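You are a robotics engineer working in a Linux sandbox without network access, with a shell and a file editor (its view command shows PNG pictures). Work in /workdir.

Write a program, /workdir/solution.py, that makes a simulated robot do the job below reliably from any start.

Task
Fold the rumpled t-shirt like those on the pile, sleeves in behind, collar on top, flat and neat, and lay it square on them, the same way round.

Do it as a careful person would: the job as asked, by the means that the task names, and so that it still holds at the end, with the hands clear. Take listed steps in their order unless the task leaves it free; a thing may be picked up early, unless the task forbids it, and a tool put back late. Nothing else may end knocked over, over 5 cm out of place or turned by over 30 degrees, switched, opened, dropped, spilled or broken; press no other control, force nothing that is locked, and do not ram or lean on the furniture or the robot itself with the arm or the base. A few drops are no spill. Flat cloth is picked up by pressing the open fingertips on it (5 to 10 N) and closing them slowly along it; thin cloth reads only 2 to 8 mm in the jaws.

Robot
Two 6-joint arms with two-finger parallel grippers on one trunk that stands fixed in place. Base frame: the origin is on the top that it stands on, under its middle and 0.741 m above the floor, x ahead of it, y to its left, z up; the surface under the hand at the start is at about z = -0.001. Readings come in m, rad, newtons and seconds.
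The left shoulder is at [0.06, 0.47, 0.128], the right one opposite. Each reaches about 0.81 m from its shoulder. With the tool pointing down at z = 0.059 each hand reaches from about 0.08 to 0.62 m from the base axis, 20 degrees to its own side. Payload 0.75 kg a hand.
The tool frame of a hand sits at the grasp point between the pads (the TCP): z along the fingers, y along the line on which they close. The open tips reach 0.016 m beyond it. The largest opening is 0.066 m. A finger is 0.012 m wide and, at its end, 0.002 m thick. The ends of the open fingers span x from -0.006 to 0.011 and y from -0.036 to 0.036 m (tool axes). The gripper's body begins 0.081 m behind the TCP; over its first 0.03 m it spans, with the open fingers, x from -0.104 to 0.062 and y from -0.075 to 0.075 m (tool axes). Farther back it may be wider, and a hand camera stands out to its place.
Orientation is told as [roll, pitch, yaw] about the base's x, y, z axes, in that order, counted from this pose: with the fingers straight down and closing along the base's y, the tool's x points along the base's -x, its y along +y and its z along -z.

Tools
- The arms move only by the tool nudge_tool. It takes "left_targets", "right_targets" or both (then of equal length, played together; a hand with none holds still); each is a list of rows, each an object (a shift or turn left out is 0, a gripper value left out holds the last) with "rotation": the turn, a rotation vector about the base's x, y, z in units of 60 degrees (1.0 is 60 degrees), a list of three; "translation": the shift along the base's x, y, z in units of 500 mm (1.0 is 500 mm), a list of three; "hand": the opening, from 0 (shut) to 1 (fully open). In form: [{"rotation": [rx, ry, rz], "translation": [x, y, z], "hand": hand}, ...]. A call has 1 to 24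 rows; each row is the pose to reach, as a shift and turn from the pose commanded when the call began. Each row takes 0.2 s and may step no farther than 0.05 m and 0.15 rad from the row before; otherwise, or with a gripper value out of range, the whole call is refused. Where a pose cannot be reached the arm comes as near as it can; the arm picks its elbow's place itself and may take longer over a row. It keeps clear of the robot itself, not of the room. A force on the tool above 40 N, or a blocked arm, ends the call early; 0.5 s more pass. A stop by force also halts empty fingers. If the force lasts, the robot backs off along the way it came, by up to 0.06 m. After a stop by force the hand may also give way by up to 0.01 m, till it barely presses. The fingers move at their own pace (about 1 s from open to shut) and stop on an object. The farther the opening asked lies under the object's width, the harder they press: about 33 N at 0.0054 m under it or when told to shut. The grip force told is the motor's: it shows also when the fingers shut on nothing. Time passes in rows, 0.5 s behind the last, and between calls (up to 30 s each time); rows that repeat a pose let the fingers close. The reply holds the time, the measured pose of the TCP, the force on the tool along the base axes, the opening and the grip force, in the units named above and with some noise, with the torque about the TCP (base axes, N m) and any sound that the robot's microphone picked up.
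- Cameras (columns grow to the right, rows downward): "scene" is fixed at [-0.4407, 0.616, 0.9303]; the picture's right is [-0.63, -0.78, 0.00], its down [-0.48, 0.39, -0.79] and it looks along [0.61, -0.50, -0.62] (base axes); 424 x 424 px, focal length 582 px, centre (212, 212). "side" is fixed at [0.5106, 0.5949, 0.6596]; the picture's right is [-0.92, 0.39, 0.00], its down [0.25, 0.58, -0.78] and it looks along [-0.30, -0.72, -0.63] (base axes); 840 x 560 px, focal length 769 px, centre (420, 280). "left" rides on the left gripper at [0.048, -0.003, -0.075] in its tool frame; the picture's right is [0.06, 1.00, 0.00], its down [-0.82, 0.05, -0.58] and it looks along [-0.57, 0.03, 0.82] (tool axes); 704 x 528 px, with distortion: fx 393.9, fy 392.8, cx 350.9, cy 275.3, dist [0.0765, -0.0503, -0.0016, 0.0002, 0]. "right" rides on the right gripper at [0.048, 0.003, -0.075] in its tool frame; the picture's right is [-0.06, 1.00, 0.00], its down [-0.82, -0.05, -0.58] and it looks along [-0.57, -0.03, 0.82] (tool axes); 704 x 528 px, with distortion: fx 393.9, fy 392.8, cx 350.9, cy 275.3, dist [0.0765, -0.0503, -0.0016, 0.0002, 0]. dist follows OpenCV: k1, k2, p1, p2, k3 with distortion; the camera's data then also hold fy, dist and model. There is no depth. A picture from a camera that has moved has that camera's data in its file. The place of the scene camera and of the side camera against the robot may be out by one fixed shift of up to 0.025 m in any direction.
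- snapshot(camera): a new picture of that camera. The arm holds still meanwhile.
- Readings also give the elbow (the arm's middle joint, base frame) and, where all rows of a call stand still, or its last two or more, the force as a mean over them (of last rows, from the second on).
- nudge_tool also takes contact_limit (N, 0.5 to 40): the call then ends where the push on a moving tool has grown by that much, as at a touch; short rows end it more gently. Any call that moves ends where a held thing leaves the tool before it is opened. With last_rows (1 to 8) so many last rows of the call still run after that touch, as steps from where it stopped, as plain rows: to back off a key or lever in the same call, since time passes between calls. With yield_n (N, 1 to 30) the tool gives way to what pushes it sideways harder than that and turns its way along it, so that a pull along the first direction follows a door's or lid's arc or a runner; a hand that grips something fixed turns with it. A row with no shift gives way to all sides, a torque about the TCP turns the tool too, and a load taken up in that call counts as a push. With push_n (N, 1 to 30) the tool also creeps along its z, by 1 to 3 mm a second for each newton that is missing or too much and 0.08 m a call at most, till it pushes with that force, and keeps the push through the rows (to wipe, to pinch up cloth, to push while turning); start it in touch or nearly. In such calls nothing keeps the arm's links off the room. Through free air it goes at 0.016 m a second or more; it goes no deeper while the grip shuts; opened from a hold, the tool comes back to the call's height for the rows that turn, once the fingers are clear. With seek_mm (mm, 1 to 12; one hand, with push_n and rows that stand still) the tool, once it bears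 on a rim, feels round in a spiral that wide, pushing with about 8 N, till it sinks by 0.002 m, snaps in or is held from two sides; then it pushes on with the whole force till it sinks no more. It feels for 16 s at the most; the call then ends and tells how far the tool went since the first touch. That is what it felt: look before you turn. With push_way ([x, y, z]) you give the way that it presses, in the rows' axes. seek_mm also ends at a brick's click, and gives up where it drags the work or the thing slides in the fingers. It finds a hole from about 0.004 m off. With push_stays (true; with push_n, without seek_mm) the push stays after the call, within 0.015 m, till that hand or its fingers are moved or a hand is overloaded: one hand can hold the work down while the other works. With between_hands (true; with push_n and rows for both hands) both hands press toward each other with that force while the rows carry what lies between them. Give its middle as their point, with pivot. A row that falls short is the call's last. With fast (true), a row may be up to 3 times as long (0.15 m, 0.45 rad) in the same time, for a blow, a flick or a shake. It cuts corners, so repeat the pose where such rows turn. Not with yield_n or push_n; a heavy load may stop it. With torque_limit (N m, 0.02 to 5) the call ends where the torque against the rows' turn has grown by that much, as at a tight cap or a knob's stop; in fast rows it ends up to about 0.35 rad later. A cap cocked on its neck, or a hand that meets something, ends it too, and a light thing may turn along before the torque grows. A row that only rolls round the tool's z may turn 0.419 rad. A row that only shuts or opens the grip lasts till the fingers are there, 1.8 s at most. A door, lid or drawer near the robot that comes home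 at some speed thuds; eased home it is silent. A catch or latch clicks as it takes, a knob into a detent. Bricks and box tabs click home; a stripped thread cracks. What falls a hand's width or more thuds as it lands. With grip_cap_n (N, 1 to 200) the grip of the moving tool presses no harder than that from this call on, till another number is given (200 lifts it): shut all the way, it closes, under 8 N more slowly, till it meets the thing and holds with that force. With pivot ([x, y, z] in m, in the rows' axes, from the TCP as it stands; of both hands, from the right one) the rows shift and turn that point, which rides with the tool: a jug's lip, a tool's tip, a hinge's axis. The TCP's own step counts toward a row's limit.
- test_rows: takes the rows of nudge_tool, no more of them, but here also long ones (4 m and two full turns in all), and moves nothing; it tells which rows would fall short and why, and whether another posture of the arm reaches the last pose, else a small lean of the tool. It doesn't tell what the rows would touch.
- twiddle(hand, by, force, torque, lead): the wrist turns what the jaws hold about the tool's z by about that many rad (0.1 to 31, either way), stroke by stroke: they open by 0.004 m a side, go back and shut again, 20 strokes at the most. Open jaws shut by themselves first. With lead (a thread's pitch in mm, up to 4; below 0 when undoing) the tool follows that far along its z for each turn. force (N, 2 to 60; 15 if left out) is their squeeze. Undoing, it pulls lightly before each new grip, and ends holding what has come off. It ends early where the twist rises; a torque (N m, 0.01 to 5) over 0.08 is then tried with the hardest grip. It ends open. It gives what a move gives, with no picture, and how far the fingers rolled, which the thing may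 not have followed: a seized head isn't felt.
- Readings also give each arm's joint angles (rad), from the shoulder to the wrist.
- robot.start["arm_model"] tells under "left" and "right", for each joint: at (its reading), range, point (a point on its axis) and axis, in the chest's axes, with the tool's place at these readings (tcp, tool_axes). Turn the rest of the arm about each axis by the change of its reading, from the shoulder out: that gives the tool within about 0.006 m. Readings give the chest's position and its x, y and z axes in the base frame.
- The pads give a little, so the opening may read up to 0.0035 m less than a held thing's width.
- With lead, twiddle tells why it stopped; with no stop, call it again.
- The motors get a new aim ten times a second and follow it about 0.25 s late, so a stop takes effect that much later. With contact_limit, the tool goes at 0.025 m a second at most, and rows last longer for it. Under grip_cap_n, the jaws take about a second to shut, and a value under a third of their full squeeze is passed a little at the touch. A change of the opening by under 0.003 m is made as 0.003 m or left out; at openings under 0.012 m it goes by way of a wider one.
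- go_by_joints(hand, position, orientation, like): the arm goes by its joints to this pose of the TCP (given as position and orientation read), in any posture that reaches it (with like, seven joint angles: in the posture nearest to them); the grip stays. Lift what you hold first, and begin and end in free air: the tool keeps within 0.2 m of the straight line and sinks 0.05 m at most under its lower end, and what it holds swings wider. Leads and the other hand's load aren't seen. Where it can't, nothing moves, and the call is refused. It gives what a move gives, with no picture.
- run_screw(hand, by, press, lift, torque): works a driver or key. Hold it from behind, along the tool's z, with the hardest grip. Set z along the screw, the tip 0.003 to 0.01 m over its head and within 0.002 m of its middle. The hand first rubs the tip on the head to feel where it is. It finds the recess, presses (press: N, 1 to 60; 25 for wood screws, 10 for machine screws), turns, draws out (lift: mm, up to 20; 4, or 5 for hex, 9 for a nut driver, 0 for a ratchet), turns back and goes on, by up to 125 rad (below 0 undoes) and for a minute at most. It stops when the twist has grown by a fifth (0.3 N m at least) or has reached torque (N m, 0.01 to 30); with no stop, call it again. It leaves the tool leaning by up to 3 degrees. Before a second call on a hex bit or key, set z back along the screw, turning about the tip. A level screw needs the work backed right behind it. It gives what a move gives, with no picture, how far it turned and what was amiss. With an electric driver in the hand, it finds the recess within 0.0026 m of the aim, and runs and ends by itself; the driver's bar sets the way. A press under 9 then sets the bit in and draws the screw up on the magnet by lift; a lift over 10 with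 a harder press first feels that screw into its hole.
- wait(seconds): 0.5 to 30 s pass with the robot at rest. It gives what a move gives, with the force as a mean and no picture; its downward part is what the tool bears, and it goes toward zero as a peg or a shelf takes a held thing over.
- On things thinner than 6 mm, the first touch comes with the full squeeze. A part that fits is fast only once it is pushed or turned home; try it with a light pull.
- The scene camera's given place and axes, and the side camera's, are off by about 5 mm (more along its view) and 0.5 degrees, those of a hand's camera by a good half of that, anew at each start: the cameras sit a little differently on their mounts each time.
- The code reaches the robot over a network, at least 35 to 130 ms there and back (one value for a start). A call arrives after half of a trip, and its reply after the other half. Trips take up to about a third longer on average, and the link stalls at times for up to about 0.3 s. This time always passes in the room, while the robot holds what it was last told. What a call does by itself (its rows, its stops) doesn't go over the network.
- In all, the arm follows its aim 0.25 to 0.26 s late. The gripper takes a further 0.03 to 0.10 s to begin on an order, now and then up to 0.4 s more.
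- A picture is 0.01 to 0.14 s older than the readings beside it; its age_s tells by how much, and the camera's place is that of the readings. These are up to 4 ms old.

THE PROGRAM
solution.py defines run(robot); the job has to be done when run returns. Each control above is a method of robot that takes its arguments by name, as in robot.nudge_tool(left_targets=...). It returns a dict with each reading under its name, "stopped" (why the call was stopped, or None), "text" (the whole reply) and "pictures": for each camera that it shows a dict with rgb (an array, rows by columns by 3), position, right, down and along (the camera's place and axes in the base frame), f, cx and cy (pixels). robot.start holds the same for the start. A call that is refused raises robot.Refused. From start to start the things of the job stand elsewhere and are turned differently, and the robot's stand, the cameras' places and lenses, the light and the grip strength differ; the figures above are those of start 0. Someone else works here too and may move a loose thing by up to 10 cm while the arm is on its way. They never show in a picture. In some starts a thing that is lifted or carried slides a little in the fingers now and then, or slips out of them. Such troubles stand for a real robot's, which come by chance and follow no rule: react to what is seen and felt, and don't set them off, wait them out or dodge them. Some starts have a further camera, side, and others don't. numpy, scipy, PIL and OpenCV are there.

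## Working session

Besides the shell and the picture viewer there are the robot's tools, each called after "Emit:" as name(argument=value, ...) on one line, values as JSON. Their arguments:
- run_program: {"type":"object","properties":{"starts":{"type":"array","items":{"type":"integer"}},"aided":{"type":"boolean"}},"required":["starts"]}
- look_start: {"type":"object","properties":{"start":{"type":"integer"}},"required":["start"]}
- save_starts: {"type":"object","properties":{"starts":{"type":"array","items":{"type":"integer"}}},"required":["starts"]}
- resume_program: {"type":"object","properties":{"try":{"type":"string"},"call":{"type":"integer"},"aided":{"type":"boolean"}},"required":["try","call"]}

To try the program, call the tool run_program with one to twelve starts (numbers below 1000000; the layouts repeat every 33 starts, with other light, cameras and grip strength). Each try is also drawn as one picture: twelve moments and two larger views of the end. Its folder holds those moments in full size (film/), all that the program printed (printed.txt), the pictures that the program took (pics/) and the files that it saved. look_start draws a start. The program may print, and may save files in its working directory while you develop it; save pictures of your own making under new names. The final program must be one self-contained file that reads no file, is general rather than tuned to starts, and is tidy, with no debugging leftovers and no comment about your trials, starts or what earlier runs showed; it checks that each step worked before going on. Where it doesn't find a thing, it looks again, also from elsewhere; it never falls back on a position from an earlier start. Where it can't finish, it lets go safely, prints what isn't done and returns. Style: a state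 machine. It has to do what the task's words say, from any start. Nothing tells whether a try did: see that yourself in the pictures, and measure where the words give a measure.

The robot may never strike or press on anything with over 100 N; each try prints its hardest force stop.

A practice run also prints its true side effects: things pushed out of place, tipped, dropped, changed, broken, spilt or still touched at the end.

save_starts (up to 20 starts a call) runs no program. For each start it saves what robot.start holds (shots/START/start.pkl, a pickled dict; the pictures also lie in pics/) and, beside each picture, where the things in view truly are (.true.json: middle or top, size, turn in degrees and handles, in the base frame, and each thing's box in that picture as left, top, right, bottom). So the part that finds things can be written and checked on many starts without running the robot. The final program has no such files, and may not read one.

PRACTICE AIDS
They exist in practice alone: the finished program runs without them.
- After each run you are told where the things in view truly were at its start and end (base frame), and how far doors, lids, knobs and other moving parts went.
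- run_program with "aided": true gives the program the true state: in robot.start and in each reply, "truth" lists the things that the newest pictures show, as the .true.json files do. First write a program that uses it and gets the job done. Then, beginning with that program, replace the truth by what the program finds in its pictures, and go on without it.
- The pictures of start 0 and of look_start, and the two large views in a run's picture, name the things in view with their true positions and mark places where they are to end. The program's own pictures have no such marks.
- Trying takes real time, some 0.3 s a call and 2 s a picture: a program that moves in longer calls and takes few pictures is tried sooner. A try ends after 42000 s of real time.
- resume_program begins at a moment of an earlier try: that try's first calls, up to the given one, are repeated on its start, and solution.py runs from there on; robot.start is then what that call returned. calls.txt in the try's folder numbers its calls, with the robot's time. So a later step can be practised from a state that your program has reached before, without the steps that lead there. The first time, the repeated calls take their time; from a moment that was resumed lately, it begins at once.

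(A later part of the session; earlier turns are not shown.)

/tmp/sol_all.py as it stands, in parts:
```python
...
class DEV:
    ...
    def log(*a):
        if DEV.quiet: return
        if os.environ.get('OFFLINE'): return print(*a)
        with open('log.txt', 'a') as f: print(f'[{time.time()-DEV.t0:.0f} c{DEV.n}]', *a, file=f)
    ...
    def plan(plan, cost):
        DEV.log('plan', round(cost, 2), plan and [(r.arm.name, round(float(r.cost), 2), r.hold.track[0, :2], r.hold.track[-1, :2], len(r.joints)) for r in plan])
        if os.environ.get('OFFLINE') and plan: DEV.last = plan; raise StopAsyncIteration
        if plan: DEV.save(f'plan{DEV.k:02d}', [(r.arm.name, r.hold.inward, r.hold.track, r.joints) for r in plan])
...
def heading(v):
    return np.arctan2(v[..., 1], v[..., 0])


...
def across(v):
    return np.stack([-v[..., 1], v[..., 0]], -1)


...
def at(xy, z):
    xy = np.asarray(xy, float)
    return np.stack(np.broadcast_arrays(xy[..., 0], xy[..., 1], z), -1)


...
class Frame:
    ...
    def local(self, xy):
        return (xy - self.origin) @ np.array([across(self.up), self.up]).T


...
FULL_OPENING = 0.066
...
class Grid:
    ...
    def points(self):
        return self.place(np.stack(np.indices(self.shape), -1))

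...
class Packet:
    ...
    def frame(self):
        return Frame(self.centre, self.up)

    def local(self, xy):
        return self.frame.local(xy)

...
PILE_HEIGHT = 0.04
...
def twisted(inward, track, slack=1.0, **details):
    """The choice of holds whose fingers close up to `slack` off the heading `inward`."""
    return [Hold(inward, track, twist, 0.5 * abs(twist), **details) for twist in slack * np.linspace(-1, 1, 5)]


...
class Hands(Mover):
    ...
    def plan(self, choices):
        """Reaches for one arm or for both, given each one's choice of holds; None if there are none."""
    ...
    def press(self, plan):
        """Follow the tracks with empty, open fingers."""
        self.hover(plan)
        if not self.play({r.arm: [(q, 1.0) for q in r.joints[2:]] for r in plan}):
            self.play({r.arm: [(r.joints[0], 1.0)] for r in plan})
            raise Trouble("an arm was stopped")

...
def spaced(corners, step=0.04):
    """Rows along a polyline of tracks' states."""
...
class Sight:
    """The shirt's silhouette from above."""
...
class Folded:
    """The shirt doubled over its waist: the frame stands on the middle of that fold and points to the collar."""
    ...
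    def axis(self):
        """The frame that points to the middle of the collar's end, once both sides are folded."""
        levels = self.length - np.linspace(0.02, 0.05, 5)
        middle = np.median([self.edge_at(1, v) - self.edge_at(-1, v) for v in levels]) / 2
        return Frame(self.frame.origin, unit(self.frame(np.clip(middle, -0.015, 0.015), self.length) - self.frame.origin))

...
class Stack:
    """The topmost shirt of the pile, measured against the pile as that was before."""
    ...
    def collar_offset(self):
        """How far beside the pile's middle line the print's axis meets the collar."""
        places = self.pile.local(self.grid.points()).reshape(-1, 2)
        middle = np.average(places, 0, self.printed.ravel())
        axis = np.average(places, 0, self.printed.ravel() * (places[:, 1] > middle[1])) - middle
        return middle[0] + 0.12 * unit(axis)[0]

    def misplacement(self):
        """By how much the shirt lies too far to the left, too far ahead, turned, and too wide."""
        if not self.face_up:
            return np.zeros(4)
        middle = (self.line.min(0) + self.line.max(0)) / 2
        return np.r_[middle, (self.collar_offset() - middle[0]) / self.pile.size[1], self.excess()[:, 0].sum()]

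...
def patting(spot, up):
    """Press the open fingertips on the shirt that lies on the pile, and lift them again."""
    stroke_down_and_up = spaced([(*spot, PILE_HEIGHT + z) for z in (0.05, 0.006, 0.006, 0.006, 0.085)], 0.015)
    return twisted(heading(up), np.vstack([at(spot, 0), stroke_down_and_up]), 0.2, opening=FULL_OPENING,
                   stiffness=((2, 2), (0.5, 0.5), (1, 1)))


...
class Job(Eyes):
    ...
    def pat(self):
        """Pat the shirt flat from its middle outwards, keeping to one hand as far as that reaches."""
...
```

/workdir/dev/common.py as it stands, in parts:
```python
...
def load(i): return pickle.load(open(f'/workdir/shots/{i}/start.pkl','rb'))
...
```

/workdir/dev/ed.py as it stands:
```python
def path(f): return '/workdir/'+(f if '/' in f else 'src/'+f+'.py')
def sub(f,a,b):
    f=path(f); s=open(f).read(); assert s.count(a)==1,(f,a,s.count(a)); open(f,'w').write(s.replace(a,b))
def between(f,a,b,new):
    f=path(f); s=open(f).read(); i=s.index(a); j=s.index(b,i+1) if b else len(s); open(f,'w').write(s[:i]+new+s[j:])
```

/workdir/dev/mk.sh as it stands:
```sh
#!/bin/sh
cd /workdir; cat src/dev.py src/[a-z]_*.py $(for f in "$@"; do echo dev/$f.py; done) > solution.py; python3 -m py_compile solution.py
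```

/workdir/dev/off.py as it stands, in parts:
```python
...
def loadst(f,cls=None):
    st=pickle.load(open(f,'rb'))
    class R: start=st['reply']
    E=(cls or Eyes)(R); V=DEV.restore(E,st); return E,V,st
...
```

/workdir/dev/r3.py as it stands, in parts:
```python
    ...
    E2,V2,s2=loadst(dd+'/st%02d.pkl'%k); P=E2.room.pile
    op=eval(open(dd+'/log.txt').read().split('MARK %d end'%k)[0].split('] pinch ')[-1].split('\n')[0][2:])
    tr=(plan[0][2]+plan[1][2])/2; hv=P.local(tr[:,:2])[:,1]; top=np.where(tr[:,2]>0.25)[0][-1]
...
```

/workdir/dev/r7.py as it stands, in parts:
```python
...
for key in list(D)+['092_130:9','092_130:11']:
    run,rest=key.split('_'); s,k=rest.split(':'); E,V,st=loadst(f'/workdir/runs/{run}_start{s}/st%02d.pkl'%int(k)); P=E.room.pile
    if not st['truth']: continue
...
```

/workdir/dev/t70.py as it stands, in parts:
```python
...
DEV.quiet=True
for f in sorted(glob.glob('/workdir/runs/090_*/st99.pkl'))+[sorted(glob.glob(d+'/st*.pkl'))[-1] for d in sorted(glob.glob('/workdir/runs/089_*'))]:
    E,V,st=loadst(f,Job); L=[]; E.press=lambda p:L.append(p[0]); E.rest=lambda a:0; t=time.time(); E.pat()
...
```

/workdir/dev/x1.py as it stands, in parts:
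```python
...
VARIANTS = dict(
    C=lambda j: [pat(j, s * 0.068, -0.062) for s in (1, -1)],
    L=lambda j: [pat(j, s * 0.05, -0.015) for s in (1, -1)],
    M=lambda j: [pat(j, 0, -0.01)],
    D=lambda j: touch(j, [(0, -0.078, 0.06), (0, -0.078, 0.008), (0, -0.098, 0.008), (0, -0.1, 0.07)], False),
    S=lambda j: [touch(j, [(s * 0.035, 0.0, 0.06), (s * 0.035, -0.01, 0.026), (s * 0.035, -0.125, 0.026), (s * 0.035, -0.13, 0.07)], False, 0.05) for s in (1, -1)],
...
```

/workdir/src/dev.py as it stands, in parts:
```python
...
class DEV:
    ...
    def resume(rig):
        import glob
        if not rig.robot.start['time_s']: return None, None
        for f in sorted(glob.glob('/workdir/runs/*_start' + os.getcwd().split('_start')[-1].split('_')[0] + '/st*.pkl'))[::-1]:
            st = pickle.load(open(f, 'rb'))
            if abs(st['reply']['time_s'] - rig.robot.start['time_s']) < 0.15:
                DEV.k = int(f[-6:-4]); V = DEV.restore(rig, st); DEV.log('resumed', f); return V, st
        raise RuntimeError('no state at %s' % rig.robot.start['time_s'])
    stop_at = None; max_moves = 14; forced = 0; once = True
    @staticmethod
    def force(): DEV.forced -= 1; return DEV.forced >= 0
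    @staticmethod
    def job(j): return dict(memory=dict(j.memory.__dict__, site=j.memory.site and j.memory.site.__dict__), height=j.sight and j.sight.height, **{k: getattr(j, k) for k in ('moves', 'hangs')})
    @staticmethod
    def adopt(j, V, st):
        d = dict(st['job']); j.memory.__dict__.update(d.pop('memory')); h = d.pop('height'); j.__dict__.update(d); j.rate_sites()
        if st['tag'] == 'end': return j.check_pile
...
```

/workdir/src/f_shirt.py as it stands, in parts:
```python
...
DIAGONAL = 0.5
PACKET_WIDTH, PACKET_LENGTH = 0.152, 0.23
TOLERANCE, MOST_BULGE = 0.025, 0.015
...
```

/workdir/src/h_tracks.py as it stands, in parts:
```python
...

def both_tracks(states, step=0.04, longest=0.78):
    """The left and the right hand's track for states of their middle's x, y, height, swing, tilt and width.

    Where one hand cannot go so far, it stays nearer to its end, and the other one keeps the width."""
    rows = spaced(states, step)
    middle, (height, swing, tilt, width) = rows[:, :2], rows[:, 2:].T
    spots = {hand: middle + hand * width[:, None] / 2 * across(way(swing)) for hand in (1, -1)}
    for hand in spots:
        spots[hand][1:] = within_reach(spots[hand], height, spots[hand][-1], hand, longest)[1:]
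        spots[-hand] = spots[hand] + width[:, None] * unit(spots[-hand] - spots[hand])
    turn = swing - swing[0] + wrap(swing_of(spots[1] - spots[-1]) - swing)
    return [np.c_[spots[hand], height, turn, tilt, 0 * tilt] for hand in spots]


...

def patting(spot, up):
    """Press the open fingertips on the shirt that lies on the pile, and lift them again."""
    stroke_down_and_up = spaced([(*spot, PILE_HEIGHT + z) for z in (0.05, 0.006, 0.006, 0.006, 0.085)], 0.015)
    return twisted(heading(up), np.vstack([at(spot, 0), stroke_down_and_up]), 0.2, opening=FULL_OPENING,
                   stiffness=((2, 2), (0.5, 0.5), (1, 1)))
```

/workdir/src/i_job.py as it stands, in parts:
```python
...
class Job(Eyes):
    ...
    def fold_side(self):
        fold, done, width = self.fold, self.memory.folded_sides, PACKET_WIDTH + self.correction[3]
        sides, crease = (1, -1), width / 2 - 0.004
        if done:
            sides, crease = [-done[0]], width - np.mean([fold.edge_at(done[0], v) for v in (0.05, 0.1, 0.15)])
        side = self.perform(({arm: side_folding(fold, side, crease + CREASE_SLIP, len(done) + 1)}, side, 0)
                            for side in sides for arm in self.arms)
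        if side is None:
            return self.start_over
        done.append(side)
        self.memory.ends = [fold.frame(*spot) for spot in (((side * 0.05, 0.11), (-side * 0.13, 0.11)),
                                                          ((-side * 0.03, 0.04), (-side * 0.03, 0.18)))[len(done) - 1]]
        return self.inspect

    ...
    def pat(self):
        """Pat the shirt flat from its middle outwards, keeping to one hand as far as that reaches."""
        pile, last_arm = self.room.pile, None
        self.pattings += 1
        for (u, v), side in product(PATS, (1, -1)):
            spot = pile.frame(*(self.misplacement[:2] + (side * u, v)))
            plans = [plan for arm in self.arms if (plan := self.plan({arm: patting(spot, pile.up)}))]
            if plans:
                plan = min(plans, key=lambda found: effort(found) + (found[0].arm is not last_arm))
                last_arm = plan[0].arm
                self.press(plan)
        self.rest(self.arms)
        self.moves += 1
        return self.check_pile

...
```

View /workdir/pics/m.png

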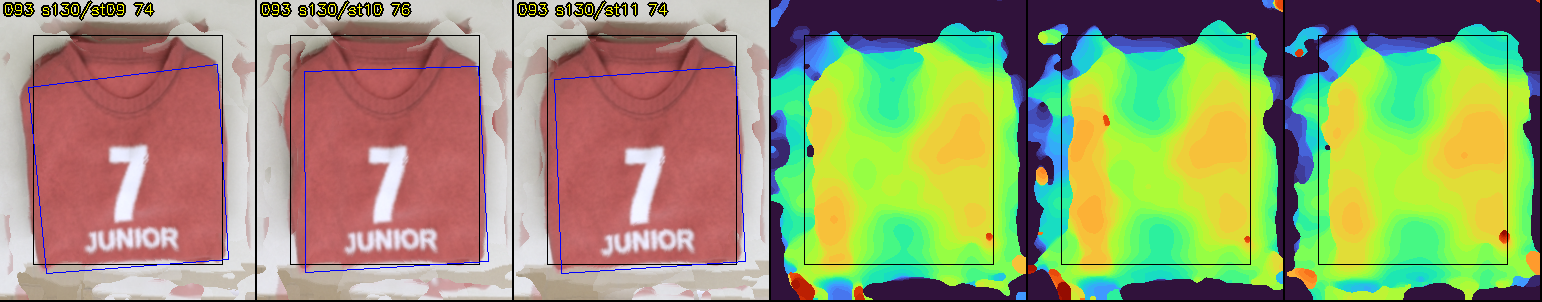

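```bash
cd /workdir/dev; sed -i 's/PACKET_WIDTH, PACKET_LENGTH = 0.152, 0.23/PACKET_WIDTH, PACKET_LENGTH = 0.15, 0.23/' ../src/f_shirt.py; sed -i 's/max_moves = 14/max_moves = 15/' ../src/dev.py; sh mk.sh; sed -n '/def check_pile/,/states that move/p' ../src/i_job.py; cat dry.py | head -20; python3 dry.py ../runs/089_start130/st0[3-8].pkl 2>&1 | tail -22 | cut -c1-150
```

```text
    def check_pile(self):
        self.memory, self.sight = Memory(), None
        views = self.look_at_pile()
        stack = Stack(views, self.room.pile)
        DEV.mark(self, 'end', views, job=DEV.job(self))  #DEV
        if stack.bare:
            raise Trouble("the shirt is not to be seen")
        self.memory.on_pile, self.misplacement = True, stack.misplacement()
        flaw, words = stack.worst_flaw()
        hopeful = stack.face_up and (flaw < 1.5 or self.moves >= LAST_NEW_TRY)
        if hopeful and self.pattings < (2 if stack.thickness > 0.037 else 1):
            return self.pat
        # A result close to the limits is done again, but less readily the longer the job has taken.
        good_enough = np.interp(self.moves, [15, LAST_NEW_TRY], [0.85, 1.0])
        if DEV.force(): return self.unstack  #DEV
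        if DEV.once: return None  #DEV
        if flaw > good_enough and self.moves < LAST_NEW_TRY:
            return self.unstack
        if flaw > 1:
            print(f"Not done well: the t-shirt lies on the pile, but {words}.")
        else:
            size, edges = (100 * abs(errors).max() for errors in (stack.excess().sum(0), stack.excess()))
            print(f"Done in {self.moves} moves: the t-shirt is within {size:.1f} cm of the pile's size "
                  f"and {edges:.1f} cm of its edges.")
        return None

    # -------- states that move the shirt
from off import *
# dry.py files: what would the job do from these marks
for f in sys.argv[1:]:
    J,V,st=loadst(f,Job); print('==',f)
    if 'job' not in st:
        T=st['truth']; m={}
        if st['tag']=='strip': m=dict(held=[np.array(T['own_corners'][3][:2])])
        if st['tag'] in('waist','pull','side1','side2'): m=dict(collar_way=np.array([-1.,0]),folded_sides={'side1':[1],'side2':[1,-1]}.get(st['tag'],[]))
        st['job']=dict(memory=m,height=0.005+0.004*len(m.get('folded_sides',[])))
    s=DEV.adopt(J,V,st); J.look_at_pile=lambda:V
    import off; off.find_pile=lambda V,t,p=None:p
    try:
        while s: print(s.__name__,end=' '); s=s()
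    except StopAsyncIteration: pass
    except Trouble as t: print('TROUBLE',t)
== ../runs/089_start130/st03.pkl
judge judge_open match 259 195 0.18 0.003 True [True, True, True, True]
halve plan 4.31 [('right', 0.48, array([ 0.312, -0.406]), array([ 0.242, -0.459]), 31), ('left', 1.81, array([ 0.225, -0.121]), array([ 0.093, -0.201]
== ../runs/089_start130/st04.pkl
judge judge_half half [0.319 0.23  0.23 ] [0.234 0.132] [-0.216  0.125]
tug plan 0.24 [('left', 0.24, array([ 0.134, -0.091]), array([ 0.102, -0.026]), 10)]
== ../runs/089_start130/st05.pkl
judge judge_half half [0.323 0.226 0.227] [0.241 0.119] [-0.248  0.118]
fold_side plan 0.05 [('right', 0.05, array([ 0.329, -0.428]), array([ 0.163, -0.158]), 18)]
== ../runs/089_start130/st06.pkl
judge judge_sides sides [0.234 0.228] [0.119 0.18  0.199 0.17  0.123] [0.119 0.119 0.116 0.112 0.108]
fold_side plan 0.29 [('right', 0.29, array([ 0.1  , -0.026]), array([ 0.232, -0.289]), 16)]
== ../runs/089_start130/st07.pkl
judge judge_sides sides [0.154 0.227] [0.079 0.081 0.082 0.081 0.08 ] [0.078 0.079 0.077 0.072 0.067]
stack plan 1.8 [('left', 0.84, array([ 0.084, -0.225]), array([0.404, 0.102]), 42), ('right', 0.96, array([ 0.138, -0.32 ]), array([ 0.392, -0.019]), 
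== ../runs/089_start130/st08.pkl
check_pile MARK 1 end t 403.7
stack 36 54 [-2.  2.] [ 11. -11.] [195. 218.] 1 [ 4.  2. 10.] 1.32
pat AttributeError: type object 'R' has no attribute 'nudge_tool'
```

Emit:
run_program(starts=[3071,1193,9720,3227,8901,1747,7102,7406,8270,8390,6813,9498], aided=true)

```text
start 3071: the program ran to its end; ended at 646 s after 313 calls; force stops 0; side effects: none; picture: runs/094_start3071/film.png
truly, at the start (base frame, m): red t-shirt middle [0.09, 0.137, 0.02], its own corners (two of the hem, then the upper outer ends) [[0.035, 0.138, 0.001], [0.096, 0.141, 0.0], [0.093, 0.067, -0.001], [0.101, 0.26, 0.0]], the middle of its top edge [0.147, 0.149, 0.0], 22% lying open
truly, at the end (base frame, m): red t-shirt middle [-0.062, -0.167, 0.051], its own corners (two of the hem, then the upper outer ends) [[0.037, -0.16, 0.055], [-0.012, -0.246, 0.041], [-0.099, -0.212, 0.041], [-0.07, -0.169, 0.041]], the middle of its top edge [0.055, -0.218, 0.034], 30% lying open; folded red t-shirt middle [-0.065, -0.171, 0.029], turned -118.0 degrees; folded red t-shirt middle [-0.055, -0.175, 0.008], turned -120.0 degrees

start 1193: the program ran to its end; ended at 511 s after 268 calls; force stops 0; side effects: none; picture: runs/094_start1193/film.png
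truly, at the start (base frame, m): red t-shirt middle [0.167, 0.139, 0.019], its own corners (two of the hem, then the upper outer ends) [[0.112, 0.137, 0.0], [0.174, 0.142, -0.002], [0.173, 0.069, -0.002], [0.173, 0.262, -0.002]], the middle of its top edge [0.223, 0.153, -0.001], 22% lying open; folded red t-shirt middle [0.17, -0.195, 0.028], turned -88.0 degrees; folded red t-shirt middle [0.182, -0.187, 0.007], turned -90.0 degrees
truly, at the end (base frame, m): red t-shirt middle [0.151, -0.193, 0.049], its own corners (two of the hem, then the upper outer ends) [[0.23, -0.135, 0.052], [0.239, -0.22, 0.045], [0.186, -0.208, 0.045], [0.17, -0.137, 0.044]], the middle of its top edge [0.278, -0.177, 0.04], 31% lying open; folded red t-shirt middle [0.17, -0.195, 0.028], turned -88.0 degrees; folded red t-shirt middle [0.182, -0.187, 0.007], turned -90.0 degrees

start 9720: the program ran to its end; ended at 544 s after 291 calls; force stops 0; side effects: none; picture: runs/094_start9720/film.png
truly, at the start (base frame, m): red t-shirt middle [0.217, -0.127, 0.013], its own corners (two of the hem, then the upper outer ends) [[0.27, -0.112, -0.005], [0.212, -0.132, -0.007], [0.195, -0.061, -0.007], [0.242, -0.248, -0.007]], the middle of its top edge [0.166, -0.155, -0.006], 22% lying open; folded red t-shirt middle [0.186, 0.2, 0.023], turned 82.0 degrees; folded red t-shirt middle [0.176, 0.203, 0.002], turned 80.0 degrees
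truly, at the end (base frame, m): red t-shirt middle [0.196, 0.199, 0.045], its own corners (two of the hem, then the upper outer ends) [[0.121, 0.203, 0.035], [0.125, 0.273, 0.047], [0.186, 0.158, 0.044], [0.212, 0.159, 0.034]], the middle of its top edge [0.074, 0.235, 0.033], 27% lying open; folded red t-shirt middle [0.186, 0.2, 0.023], turned 82.0 degrees; folded red t-shirt middle [0.176, 0.203, 0.002], turned 80.0 degrees

start 3227: the program ran to its end; ended at 622 s after 303 calls; force stops 0; side effects: none; picture: runs/094_start3227/film.png
truly, at the start (base frame, m): red t-shirt middle [0.206, -0.056, 0.018], its own corners (two of the hem, then the upper outer ends) [[0.158, -0.083, -0.001], [0.21, -0.049, -0.002], [0.244, -0.115, -0.003], [0.154, 0.056, -0.002]], the middle of its top edge [0.25, -0.017, -0.002], 22% lying open; folded red t-shirt middle [0.261, -0.314, 0.027], turned -117.0 degrees; folded red t-shirt middle [0.269, -0.311, 0.006], turned -120.0 degrees
truly, at the end (base frame, m): red t-shirt middle [0.249, -0.319, 0.05], its own corners (two of the hem, then the upper outer ends) [[0.335, -0.308, 0.049], [0.305, -0.384, 0.039], [0.255, -0.332, 0.046], [0.315, -0.301, 0.039]], the middle of its top edge [0.349, -0.385, 0.04], 30% lying open; folded red t-shirt middle [0.261, -0.314, 0.027], turned -117.0 degrees; folded red t-shirt middle [0.269, -0.311, 0.006], turned -120.0 degrees

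start 8901: the program ran to its end; ended at 567 s after 291 calls; force stops 0; side effects: none; picture: runs/094_start8901/film.png
truly, at the start (base frame, m): red t-shirt middle [0.171, 0.014, 0.013], its own corners (two of the hem, then the upper outer ends) [[0.22, 0.04, -0.006], [0.167, 0.008, -0.008], [0.135, 0.074, -0.008], [0.22, -0.099, -0.008]], the middle of its top edge [0.127, -0.023, -0.007], 22% lying open; folded red t-shirt middle [0.096, 0.253, 0.022], turned 91.0 degrees; folded red t-shirt middle [0.084, 0.246, 0.001], turned 89.0 degrees
truly, at the end (base frame, m): red t-shirt middle [0.103, 0.26, 0.044], its own corners (two of the hem, then the upper outer ends) [[0.008, 0.219, 0.041], [0.023, 0.286, 0.041], [0.118, 0.282, 0.036], [0.059, 0.265, 0.033]], the middle of its top edge [-0.015, 0.256, 0.033], 28% lying open; folded red t-shirt middle [0.096, 0.253, 0.022], turned 91.0 degrees; folded red t-shirt middle [0.084, 0.246, 0.001], turned 89.0 degrees

start 1747: the program ran to its end; ended at 626 s after 321 calls; force stops 0; side effects: none; picture: runs/094_start1747/film.png
truly, at the start (base frame, m): red t-shirt middle [0.184, -0.171, 0.013], its own corners (two of the hem, then the upper outer ends) [[0.24, -0.166, -0.006], [0.179, -0.175, -0.007], [0.174, -0.102, -0.007], [0.188, -0.294, -0.007]], the middle of its top edge [0.13, -0.189, -0.007], 22% lying open
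truly, at the end (base frame, m): red t-shirt middle [0.335, 0.047, 0.044], its own corners (two of the hem, then the upper outer ends) [[0.243, 0.012, 0.035], [0.254, 0.101, 0.047], [0.316, 0.026, 0.043], [0.335, 0.031, 0.034]], the middle of its top edge [0.213, 0.066, 0.035], 28% lying open; folded red t-shirt middle [0.316, 0.055, 0.023], turned 84.0 degrees; folded red t-shirt middle [0.305, 0.053, 0.002], turned 82.0 degrees

start 7102: the program ran to its end; ended at 502 s after 265 calls; force stops 0; side effects: none; picture: runs/094_start7102/film.png
truly, at the start (base frame, m): red t-shirt middle [0.144, -0.255, 0.016], its own corners (two of the hem, then the upper outer ends) [[0.188, -0.221, -0.003], [0.142, -0.262, -0.004], [0.098, -0.202, -0.005], [0.213, -0.357, -0.004]], the middle of its top edge [0.108, -0.3, -0.004], 22% lying open; folded red t-shirt middle [0.202, 0.177, 0.025], turned 69.0 degrees; folded red t-shirt middle [0.193, 0.172, 0.004], turned 66.0 degrees
truly, at the end (base frame, m): red t-shirt middle [0.217, 0.179, 0.047], its own corners (two of the hem, then the upper outer ends) [[0.128, 0.182, 0.042], [0.164, 0.24, 0.049], [0.215, 0.153, 0.037], [0.189, 0.139, 0.037]], the middle of its top edge [0.105, 0.251, 0.037], 30% lying open; folded red t-shirt middle [0.202, 0.177, 0.025], turned 69.0 degrees; folded red t-shirt middle [0.193, 0.172, 0.004], turned 66.0 degrees

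start 7406: the program ran to its end; ended at 682 s after 353 calls; force stops 0; side effects: none; picture: runs/094_start7406/film.png
truly, at the start (base frame, m): red t-shirt middle [0.291, -0.051, 0.017], its own corners (two of the hem, then the upper outer ends) [[0.346, -0.053, -0.002], [0.284, -0.054, -0.003], [0.29, 0.019, -0.004], [0.276, -0.173, -0.003]], the middle of its top edge [0.234, -0.06, -0.003], 22% lying open; folded red t-shirt middle [0.248, 0.25, 0.026], turned 69.0 degrees; folded red t-shirt middle [0.238, 0.249, 0.005], turned 66.0 degrees
truly, at the end (base frame, m): red t-shirt middle [0.257, 0.235, 0.048], its own corners (two of the hem, then the upper outer ends) [[0.16, 0.209, 0.05], [0.207, 0.309, 0.049], [0.263, 0.287, 0.038], [0.247, 0.244, 0.038]], the middle of its top edge [0.133, 0.266, 0.038], 30% lying open; folded red t-shirt middle [0.248, 0.25, 0.026], turned 69.0 degrees; folded red t-shirt middle [0.238, 0.249, 0.005], turned 66.0 degrees

start 8270: the program ran to its end; ended at 524 s after 271 calls; force stops 0; side effects: none; picture: runs/094_start8270/film.png
truly, at the start (base frame, m): red t-shirt middle [0.178, -0.006, 0.021], its own corners (two of the hem, then the upper outer ends) [[0.234, 0.0, 0.003], [0.173, -0.011, 0.001], [0.167, 0.063, 0.001], [0.183, -0.129, 0.001]], the middle of its top edge [0.124, -0.025, 0.001], 22% lying open; folded red t-shirt middle [0.23, 0.214, 0.031], turned 50.0 degrees; folded red t-shirt middle [0.22, 0.212, 0.01], turned 48.0 degrees
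truly, at the end (base frame, m): red t-shirt middle [0.237, 0.213, 0.052], its own corners (two of the hem, then the upper outer ends) [[0.154, 0.25, 0.053], [0.208, 0.307, 0.053], [0.199, 0.211, 0.054], [0.216, 0.192, 0.042]], the middle of its top edge [0.147, 0.295, 0.041], 28% lying open; folded red t-shirt middle [0.23, 0.214, 0.031], turned 50.0 degrees; folded red t-shirt middle [0.221, 0.213, 0.01], turned 47.0 degrees

start 8390: the program ran to its end; ended at 537 s after 274 calls; force stops 0; side effects: none; picture: runs/094_start8390/film.png
truly, at the start (base frame, m): red t-shirt middle [0.175, 0.022, 0.016], its own corners (two of the hem, then the upper outer ends) [[0.119, 0.021, -0.003], [0.181, 0.026, -0.004], [0.18, -0.048, -0.005], [0.18, 0.145, -0.004]], the middle of its top edge [0.231, 0.036, -0.004], 22% lying open; folded red t-shirt middle [0.075, -0.239, 0.025], turned -107.0 degrees; folded red t-shirt middle [0.085, -0.242, 0.004], turned -110.0 degrees
truly, at the end (base frame, m): red t-shirt middle [0.066, -0.232, 0.046], its own corners (two of the hem, then the upper outer ends) [[0.159, -0.207, 0.048], [0.133, -0.273, 0.037], [0.061, -0.321, 0.039], [0.076, -0.259, 0.048]], the middle of its top edge [0.19, -0.262, 0.036], 29% lying open; folded red t-shirt middle [0.075, -0.238, 0.025], turned -107.0 degrees; folded red t-shirt middle [0.085, -0.242, 0.004], turned -110.0 degrees

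start 6813: the program ran to its end; ended at 614 s after 322 calls; force stops 0; side effects: none; picture: runs/094_start6813/film.png
truly, at the start (base frame, m): red t-shirt middle [0.167, -0.22, 0.018], its own corners (two of the hem, then the upper outer ends) [[0.208, -0.182, -0.001], [0.165, -0.227, -0.002], [0.117, -0.171, -0.003], [0.245, -0.315, -0.003]], the middle of its top edge [0.135, -0.268, -0.002], 22% lying open; folded red t-shirt middle [0.297, 0.152, 0.027], turned 76.0 degrees; folded red t-shirt middle [0.288, 0.156, 0.006], turned 74.0 degrees
truly, at the end (base frame, m): red t-shirt middle [0.312, 0.157, 0.049], its own corners (two of the hem, then the upper outer ends) [[0.213, 0.137, 0.047], [0.261, 0.234, 0.052], [0.328, 0.2, 0.039], [0.32, 0.093, 0.038]], the middle of its top edge [0.19, 0.19, 0.038], 28% lying open; folded red t-shirt middle [0.297, 0.151, 0.027], turned 76.0 degrees; folded red t-shirt middle [0.288, 0.156, 0.006], turned 74.0 degrees

start 9498: the program ran to its end; ended at 632 s after 368 calls; force stops 0; side effects: none; picture: runs/094_start9498/film.png
truly, at the start (base frame, m): red t-shirt middle [0.204, 0.09, 0.017], its own corners (two of the hem, then the upper outer ends) [[0.152, 0.071, -0.002], [0.208, 0.096, -0.003], [0.232, 0.026, -0.004], [0.167, 0.208, -0.003]], the middle of its top edge [0.252, 0.122, -0.003], 22% lying open; folded red t-shirt middle [0.201, -0.237, 0.026], turned -112.0 degrees; folded red t-shirt middle [0.211, -0.242, 0.005], turned -114.0 degrees
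truly, at the end (base frame, m): red t-shirt middle [0.192, -0.228, 0.047], its own corners (two of the hem, then the upper outer ends) [[0.287, -0.215, 0.045], [0.25, -0.29, 0.046], [0.208, -0.251, 0.044], [0.239, -0.246, 0.039]], the middle of its top edge [0.309, -0.274, 0.038], 29% lying open; folded red t-shirt middle [0.202, -0.237, 0.026], turned -112.0 degrees; folded red t-shirt middle [0.211, -0.242, 0.005], turned -114.0 degrees
```

```bash
cd /workdir/dev; cat > pt.py <<'EOF'
from off import *
import re
last=[]
for d in sorted(glob.glob(f'/workdir/runs/{sys.argv[1]}_*')):
    t=open(d+'/log.txt').read(); print(d.split('start')[-1],*re.findall(r'(?:TROUBLE|CRASH).*',t))
    for k,l in re.findall(r'MARK (\d+) end.*\n.*?\] stack (.*)',t):
        st=pickle.load(open(d+'/st%02d.pkl'%int(k),'rb')); print('   ',k,st['truth'] and round((st['truth']['top_z']-st['room']['pile']['top'])*1e3),'|',re.sub(r'\.(?=[ \]])| (?= )','',l))
    last.append(sorted(glob.glob(d+'/st*.pkl'))[-1])
os.system('python3 hm.py 6 '+' '.join(last))
EOF
python3 pt.py 094
```

```text
1193
    8 53 | 24 38 [11 8] [ 9 -1] [208 234] 7 [2 9 5] 0.82
    9 33 | 16 28 [13 6] [ 7 -1] [208 231] 7 [2 7 6] 0.83
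1747
    11 43 | 32 44 [-3 9] [ 6 -4] [190 233] -4 [2 3 9] 0.92
    12 31 | 24 34 [3 7] [ 7 -5] [197 229] -6 [2 1 9] 0.62
3071
    10 52 | 28 40 [ 5 -12] [13 6] [206 222] 28 [3 4 6] 1.11
    11 40 | 16 30 [ 7 -16] [ 6 10] [202 221] 19 [5 3 2] 0.77
3227
    9 54 | 36 46 [10 -6] [ 6 -1] [203 219] -16 [9 4 5] 1.0
    10 38 | 20 32 [12 1] [ 6 -0] [206 228] -26 [10 3 5] 1.03
6813
    9 41 | 36 46 [-2 9] [-2 -2] [184 235] -12 [2 2 8] 1.0
    10 32 | 28 38 [3 5] [-2 -1] [189 231] -14 [2 3 6] 0.68
    11 31 | 24 36 [ 8 -0] [-4 -1] [192 227] -16 [3 3 5] 0.64
7102
    8 40 | 28 36 [6 6] [8 3] [201 234] -33 [9 3 8] 1.31
    9 37 | 24 30 [10 3] [8 5] [205 233] -38 [8 2 8] 1.5
7406
    12 41 | 28 40 [1 2] [9 0] [199 230] 19 [3 3 7] 0.76
    13 33 | 20 34 [4 1] [8 1] [201 230] 25 [1 2 7] 1.0
8270
    8 45 | 32 44 [-0 -4] [-5 5] [184 230] -10 [7 2 3] 0.92
    9 36 | 24 34 [ 5 -10] [-2 5] [191 223] -12 [9 2 6] 0.61
8390
    8 43 | 24 32 [-6 1] [ 4 -1] [186 227] 7 [1 1 9] 0.61
    9 30 | 16 26 [-2 -3] [ 4 -1] [190 223] 7 [3 3 4] 0.27
8901
    9 41 | 32 42 [ 1 -3] [-6 1] [185 225] -7 [2 4 4] 0.84
    10 32 | 20 34 [ 5 -7] [-6 1] [189 221] -11 [3 4 3] 0.52
9498
    13 43 | 32 38 [-2 1] [9 3] [195 230] 12 [4 2 5] 0.68
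    14 33 | 20 30 [ 0 -1] [6 1] [195 227] 2 [3 3 6] 0.38
9720
    9 39 | 24 36 [-3 -2] [ 1 -0] [186 223] -23 [2 5 4] 0.93
    10 30 | 20 30 [-1 -7] [-1 0] [186 219] -23 [1 2 5] 0.94
```

View /workdir/pics/m.png

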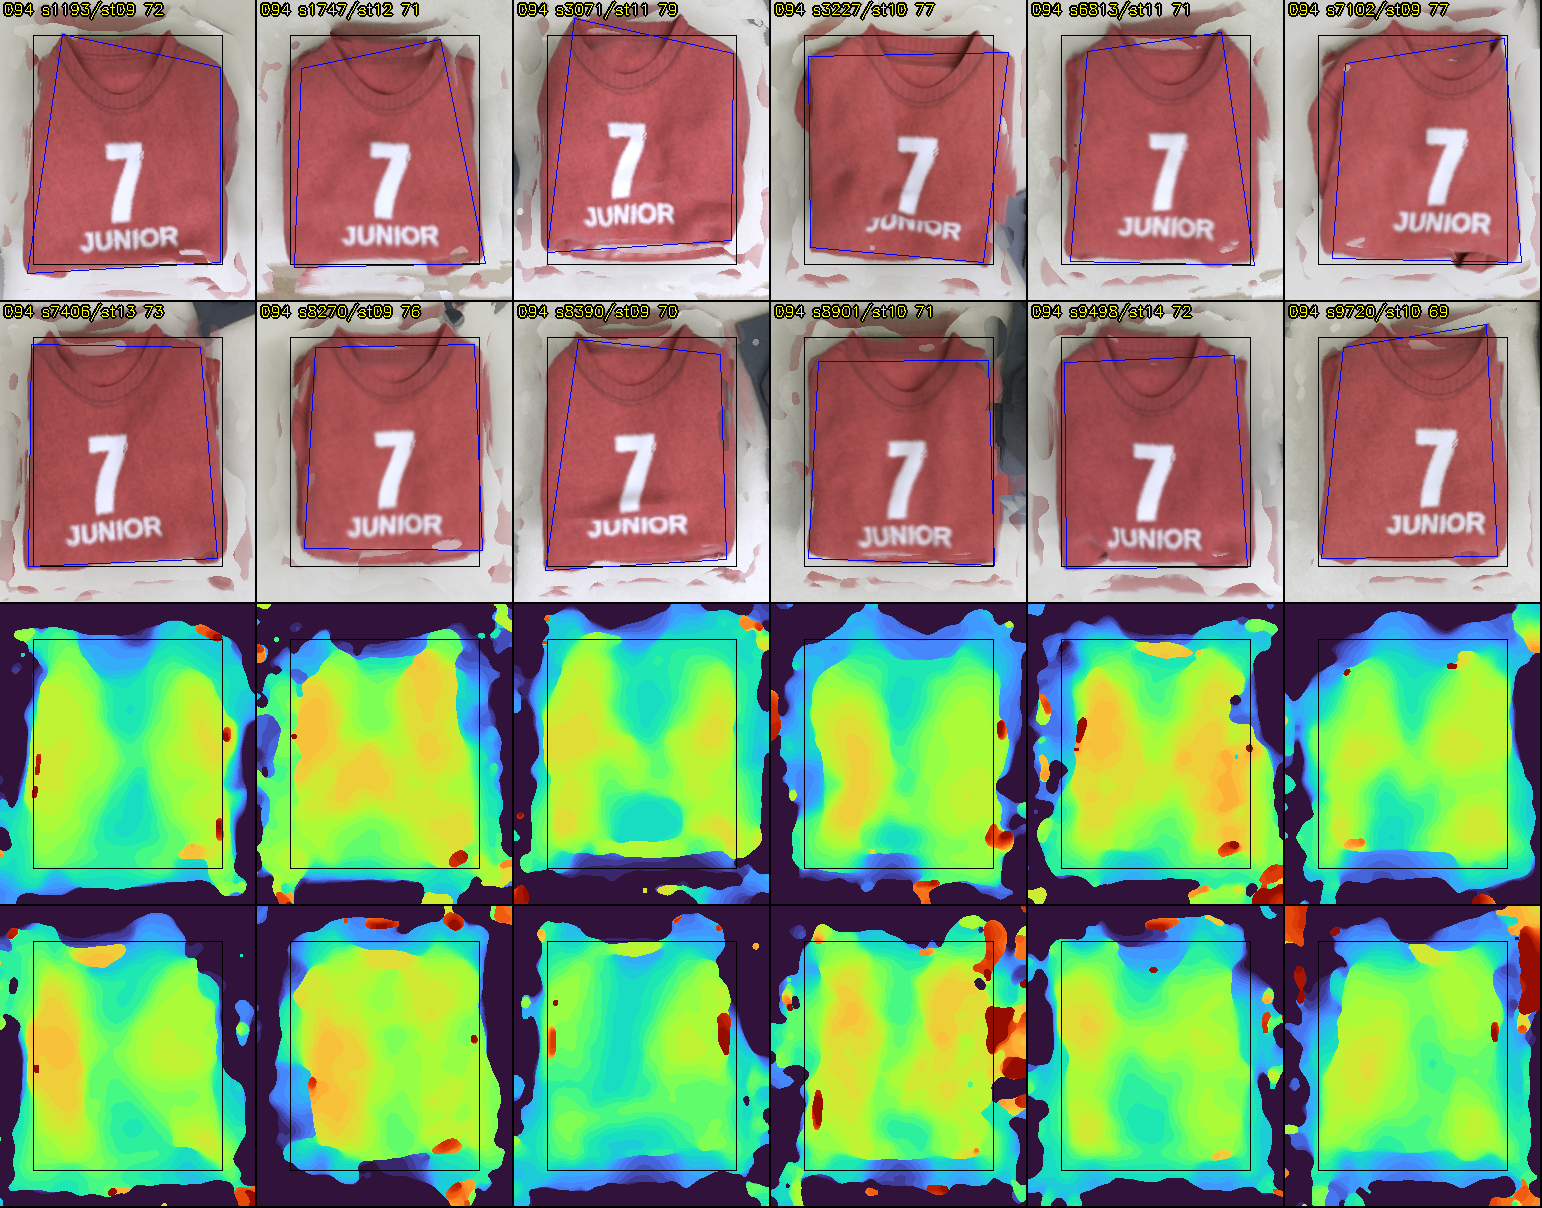

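```bash
cd /workdir/dev; cat > r8.py <<'EOF'
from off import *
import re
DEV.quiet=True; X=[]
for d in sorted(sum([glob.glob(f'/workdir/runs/{r}_*') for r in sys.argv[1:]],[])):
    m=re.findall(r'MARK (\d+) end',open(d+'/log.txt').read())
    if not m: continue
    k=int(m[0]); E,V,st=loadst(d+'/st%02d.pkl'%(k-1)); F=Folded(Sight(V,E.room,st['job']['height']),st['job']['memory']['collar_way']); first=st['job']['memory']['folded_sides'][0]
    E1,V1,s1=loadst(d+'/st%02d.pkl'%(k-2)); F1=Folded(Sight(V1,E1.room,s1['job']['height']),s1['job']['memory']['collar_way'])
    E2,V2,s2=loadst(d+'/st%02d.pkl'%k); P=E2.room.pile; S=Stack(V2,P); pl=P.local(S.grid.points()).reshape(-1,2); pm=np.average(pl,0,S.printed.ravel())
    W=.15 if '094' in d else .157
    X.append((first,P.up[0]>0,(F1.width-.161-W/2)*1e3,F.axis().local(np.array(st['truth']['neck'][:2]))[0]*1e3,(pm[0]-S.misplacement()[0])*1e3,S.collar_offset()*1e3,P.local(np.array(s2['truth']['neck'][:2]))[0]*1e3,P.local(np.array(s2['truth']['centre'][:2]))[0]*1e3))
    if '094' in d: print(d[-4:],np.round(X[-1]))
X=np.array(X,float); print('first famA dev1 preneck print-mid collar neck centre'); print(X.mean(0),X.std(0),(X*X[:,:1]).mean(0),np.corrcoef(X.T),np.corrcoef(X[:,2]*X[:,0],X[:,4])[0,1],np.polyfit(X[:,5],X[:,6],1),sep='\n')
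EOF
python3 r8.py 088 089 094; grep "MARK.* end" ../runs/094_start7102/log.txt
```

```text
1193 [ 1.  1. -1.  3.  6.  7. 16.  4.]
1747 [ 1.  0. -6.  4. -7. -4.  0.  4.]
3071 [ -1.   1. -12. -13.  13.  28.  14.   7.]
3227 [ -1.   1.   1.   9.  -5. -16. -15.  -2.]
6813 [  1.   0.  -4. -10.  -5. -12.  -8.  -4.]
7102 [  1.   0. -12.  12. -27. -33. -32.  -9.]
7406 [ -1.   0.  -6. -10.  15.  19.  28.   9.]
8270 [  1.   0.  -3.  -4.  -4. -10.  -6.  -4.]
8390 [-1.  1. -5.  6.  4.  7. 11.  3.]
8901 [ -1.   0. -11.  -7.   0.  -7.  -1.  -4.]
9498 [ 1.  1.  1. -3.  3. 12.  7.  5.]
9720 [  1.   0. -16.  14. -24. -23. -18.   2.]
first famA dev1 preneck print-mid collar neck centre
[-0.086  0.486 -4.543  2.013 -2.107 -2.139 -0.127  2.66 ]
[ 0.996  0.5    6.348  7.851  8.655 21.45  21.303  9.455]
[ 1.    -0.029 -0.2    2.35  -2.96  -2.045 -3.977 -2.113]
[[ 1.     0.026 -0.093  0.322 -0.364 -0.104 -0.188 -0.2  ]
 [ 0.026  1.     0.162  0.187  0.23   0.475  0.407  0.44 ]
 [-0.093  0.162  1.     0.204  0.034  0.076  0.061  0.182]
 [ 0.322  0.187  0.204  1.    -0.658 -0.393 -0.433 -0.174]
 [-0.364  0.23   0.034 -0.658  1.     0.605  0.641  0.452]
 [-0.104  0.475  0.076 -0.393  0.605  1.     0.961  0.84 ]
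 [-0.188  0.407  0.061 -0.433  0.641  0.961  1.     0.856]
 [-0.2    0.44   0.182 -0.174  0.452  0.84   0.856  1.   ]]
0.6503177676867423
[0.954 1.914]
[2156 c227] MARK 8 end t 421.9
[2623 c265] MARK 9 end t 502.0
```

```bash
cd /workdir/dev && cat > e_slide.py <<'EOF'
from ed import *
sub('i_job','sides, crease = (1, -1), width / 2 - 0.004','sides, crease = (1, -1), width / 2')
between('h_tracks','def patting(',None,'''def patting(spot, up, slide):
    """Press the open fingertips on the shirt that lies on the pile, slide them a little, and lift them again."""
    rows = [(*(spot + share * slide), PILE_HEIGHT + z)
            for share, z in ((-0.5, 0.05), (-0.5, 0.007), (0, 0.007), (0.5, 0.007), (0.5, 0.007), (0.5, 0.085))]
    return twisted(heading(up), np.vstack([at(spot, 0), spaced(rows, 0.016)]), 0.2, opening=FULL_OPENING,
                   stiffness=((2, 2), (0.5, 0.5), (1, 1)))


''')
sub('i_job','patting(spot, pile.up)}','patting(spot, pile.up, slide)}')
sub('i_job','''        self.pattings += 1
''','''        slide = DEV.slide * across(pile.up)
        self.pattings += 1
''')
EOF
PYTHONPATH=. python3 e_slide.py; cat > x2.py <<'EOF'


def slid(j, s):
    DEV.slide = s; j.pat()
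def centre(j, s, spots):
    P = j.room.pile
    for u, v in spots:
        j.press(min((j.plan({a: patting(P.frame(u, v), P.up, s * across(P.up))}) for a in j.arms), key=effort))
VARIANTS.update(P=lambda j: slid(j, 0.005), Q=lambda j: centre(j, 0.01, [(-0.02, 0.06), (-0.02, -0.01), (-0.02, -0.06)]),
                R=lambda j: centre(j, 0.008, [(0.055, 0.03), (-0.02, 0.06), (-0.065, 0.03)] * 2))
EOF
sh mk.sh x1 x2 && echo "PP RRQ" > queue.txt
```

```text
(no output)
```

Emit:
resume_program(try="094_start7102", call=227, aided=true)

```text
start 7102: the program ran to its end; ended at 583 s after 76 calls; force stops 0; side effects: none; picture: runs/095_start7102/film.png
truly, at the start (base frame, m): red t-shirt middle [0.144, -0.255, 0.016], its own corners (two of the hem, then the upper outer ends) [[0.188, -0.221, -0.003], [0.142, -0.262, -0.004], [0.098, -0.202, -0.005], [0.213, -0.357, -0.004]], the middle of its top edge [0.108, -0.3, -0.004], 22% lying open; folded red t-shirt middle [0.202, 0.177, 0.025], turned 69.0 degrees; folded red t-shirt middle [0.193, 0.172, 0.004], turned 66.0 degrees
truly, at the end (base frame, m): red t-shirt middle [0.217, 0.175, 0.046], its own corners (two of the hem, then the upper outer ends) [[0.127, 0.18, 0.04], [0.166, 0.238, 0.049], [0.215, 0.147, 0.037], [0.188, 0.138, 0.037]], the middle of its top edge [0.107, 0.248, 0.037], 30% lying open; folded red t-shirt middle [0.202, 0.177, 0.025], turned 69.0 degrees; folded red t-shirt middle [0.193, 0.172, 0.004], turned 66.0 degrees
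```

Emit:
resume_program(try="094_start7102", call=227, aided=true)

```text
start 7102: the program ran to its end; ended at 547 s after 60 calls; force stops 0; side effects: none; picture: runs/096_start7102/film.png
truly, at the start (base frame, m): red t-shirt middle [0.144, -0.255, 0.016], its own corners (two of the hem, then the upper outer ends) [[0.188, -0.221, -0.003], [0.142, -0.262, -0.004], [0.098, -0.202, -0.005], [0.213, -0.357, -0.004]], the middle of its top edge [0.108, -0.3, -0.004], 22% lying open; folded red t-shirt middle [0.202, 0.177, 0.025], turned 69.0 degrees; folded red t-shirt middle [0.193, 0.172, 0.004], turned 66.0 degrees
truly, at the end (base frame, m): red t-shirt middle [0.216, 0.173, 0.047], its own corners (two of the hem, then the upper outer ends) [[0.127, 0.181, 0.043], [0.163, 0.235, 0.048], [0.214, 0.151, 0.037], [0.19, 0.138, 0.037]], the middle of its top edge [0.103, 0.244, 0.036], 29% lying open; folded red t-shirt middle [0.202, 0.177, 0.025], turned 69.0 degrees; folded red t-shirt middle [0.193, 0.172, 0.004], turned 66.0 degrees
```

```bash
cd /workdir/dev && grep -hE "RES|stack|CRASH|TROUBLE" ../runs/09[56]_start7102/log.txt; python3 hm.py 5 ../runs/09[56]_start7102/st*.pkl
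```

```text
[1515 c265] RES P top 32 mid [ -9.664 -19.477] 13.0 neck [-35.197 110.899]
[1516 c265] stack 20 28 [7. 5.] [9. 4.] [203. 234.] -33 [8. 2. 7.] 1.3
[1845 c303] RES P top 32 mid [ -9.286 -18.552] 12.0 neck [-35.197 110.899]
[1846 c303] stack 20 28 [8. 4.] [10.  4.] [204. 233.] -34 [8. 2. 6.] 1.38
[168 c249] RES R top 38 mid [ -8.907 -17.626] 14.0 neck [-32.21  112.919]
[169 c249] stack 24 30 [6. 6.] [9. 5.] [202. 236.] -29 [8. 2. 8.] 1.16
[331 c271] RES R top 38 mid [ -7.981 -18.005] 14.0 neck [-31.284 112.54 ]
[332 c271] stack 24 32 [6. 6.] [10.  4.] [203. 235.] -27 [7. 1. 8.] 1.07
[420 c287] RES Q top 34 mid [ -7.056 -18.384] 13.0 neck [-29.98  113.087]
[421 c287] stack 20 30 [3. 6.] [10.  4.] [200. 236.] -25 [7. 2. 8.] 1.0
```

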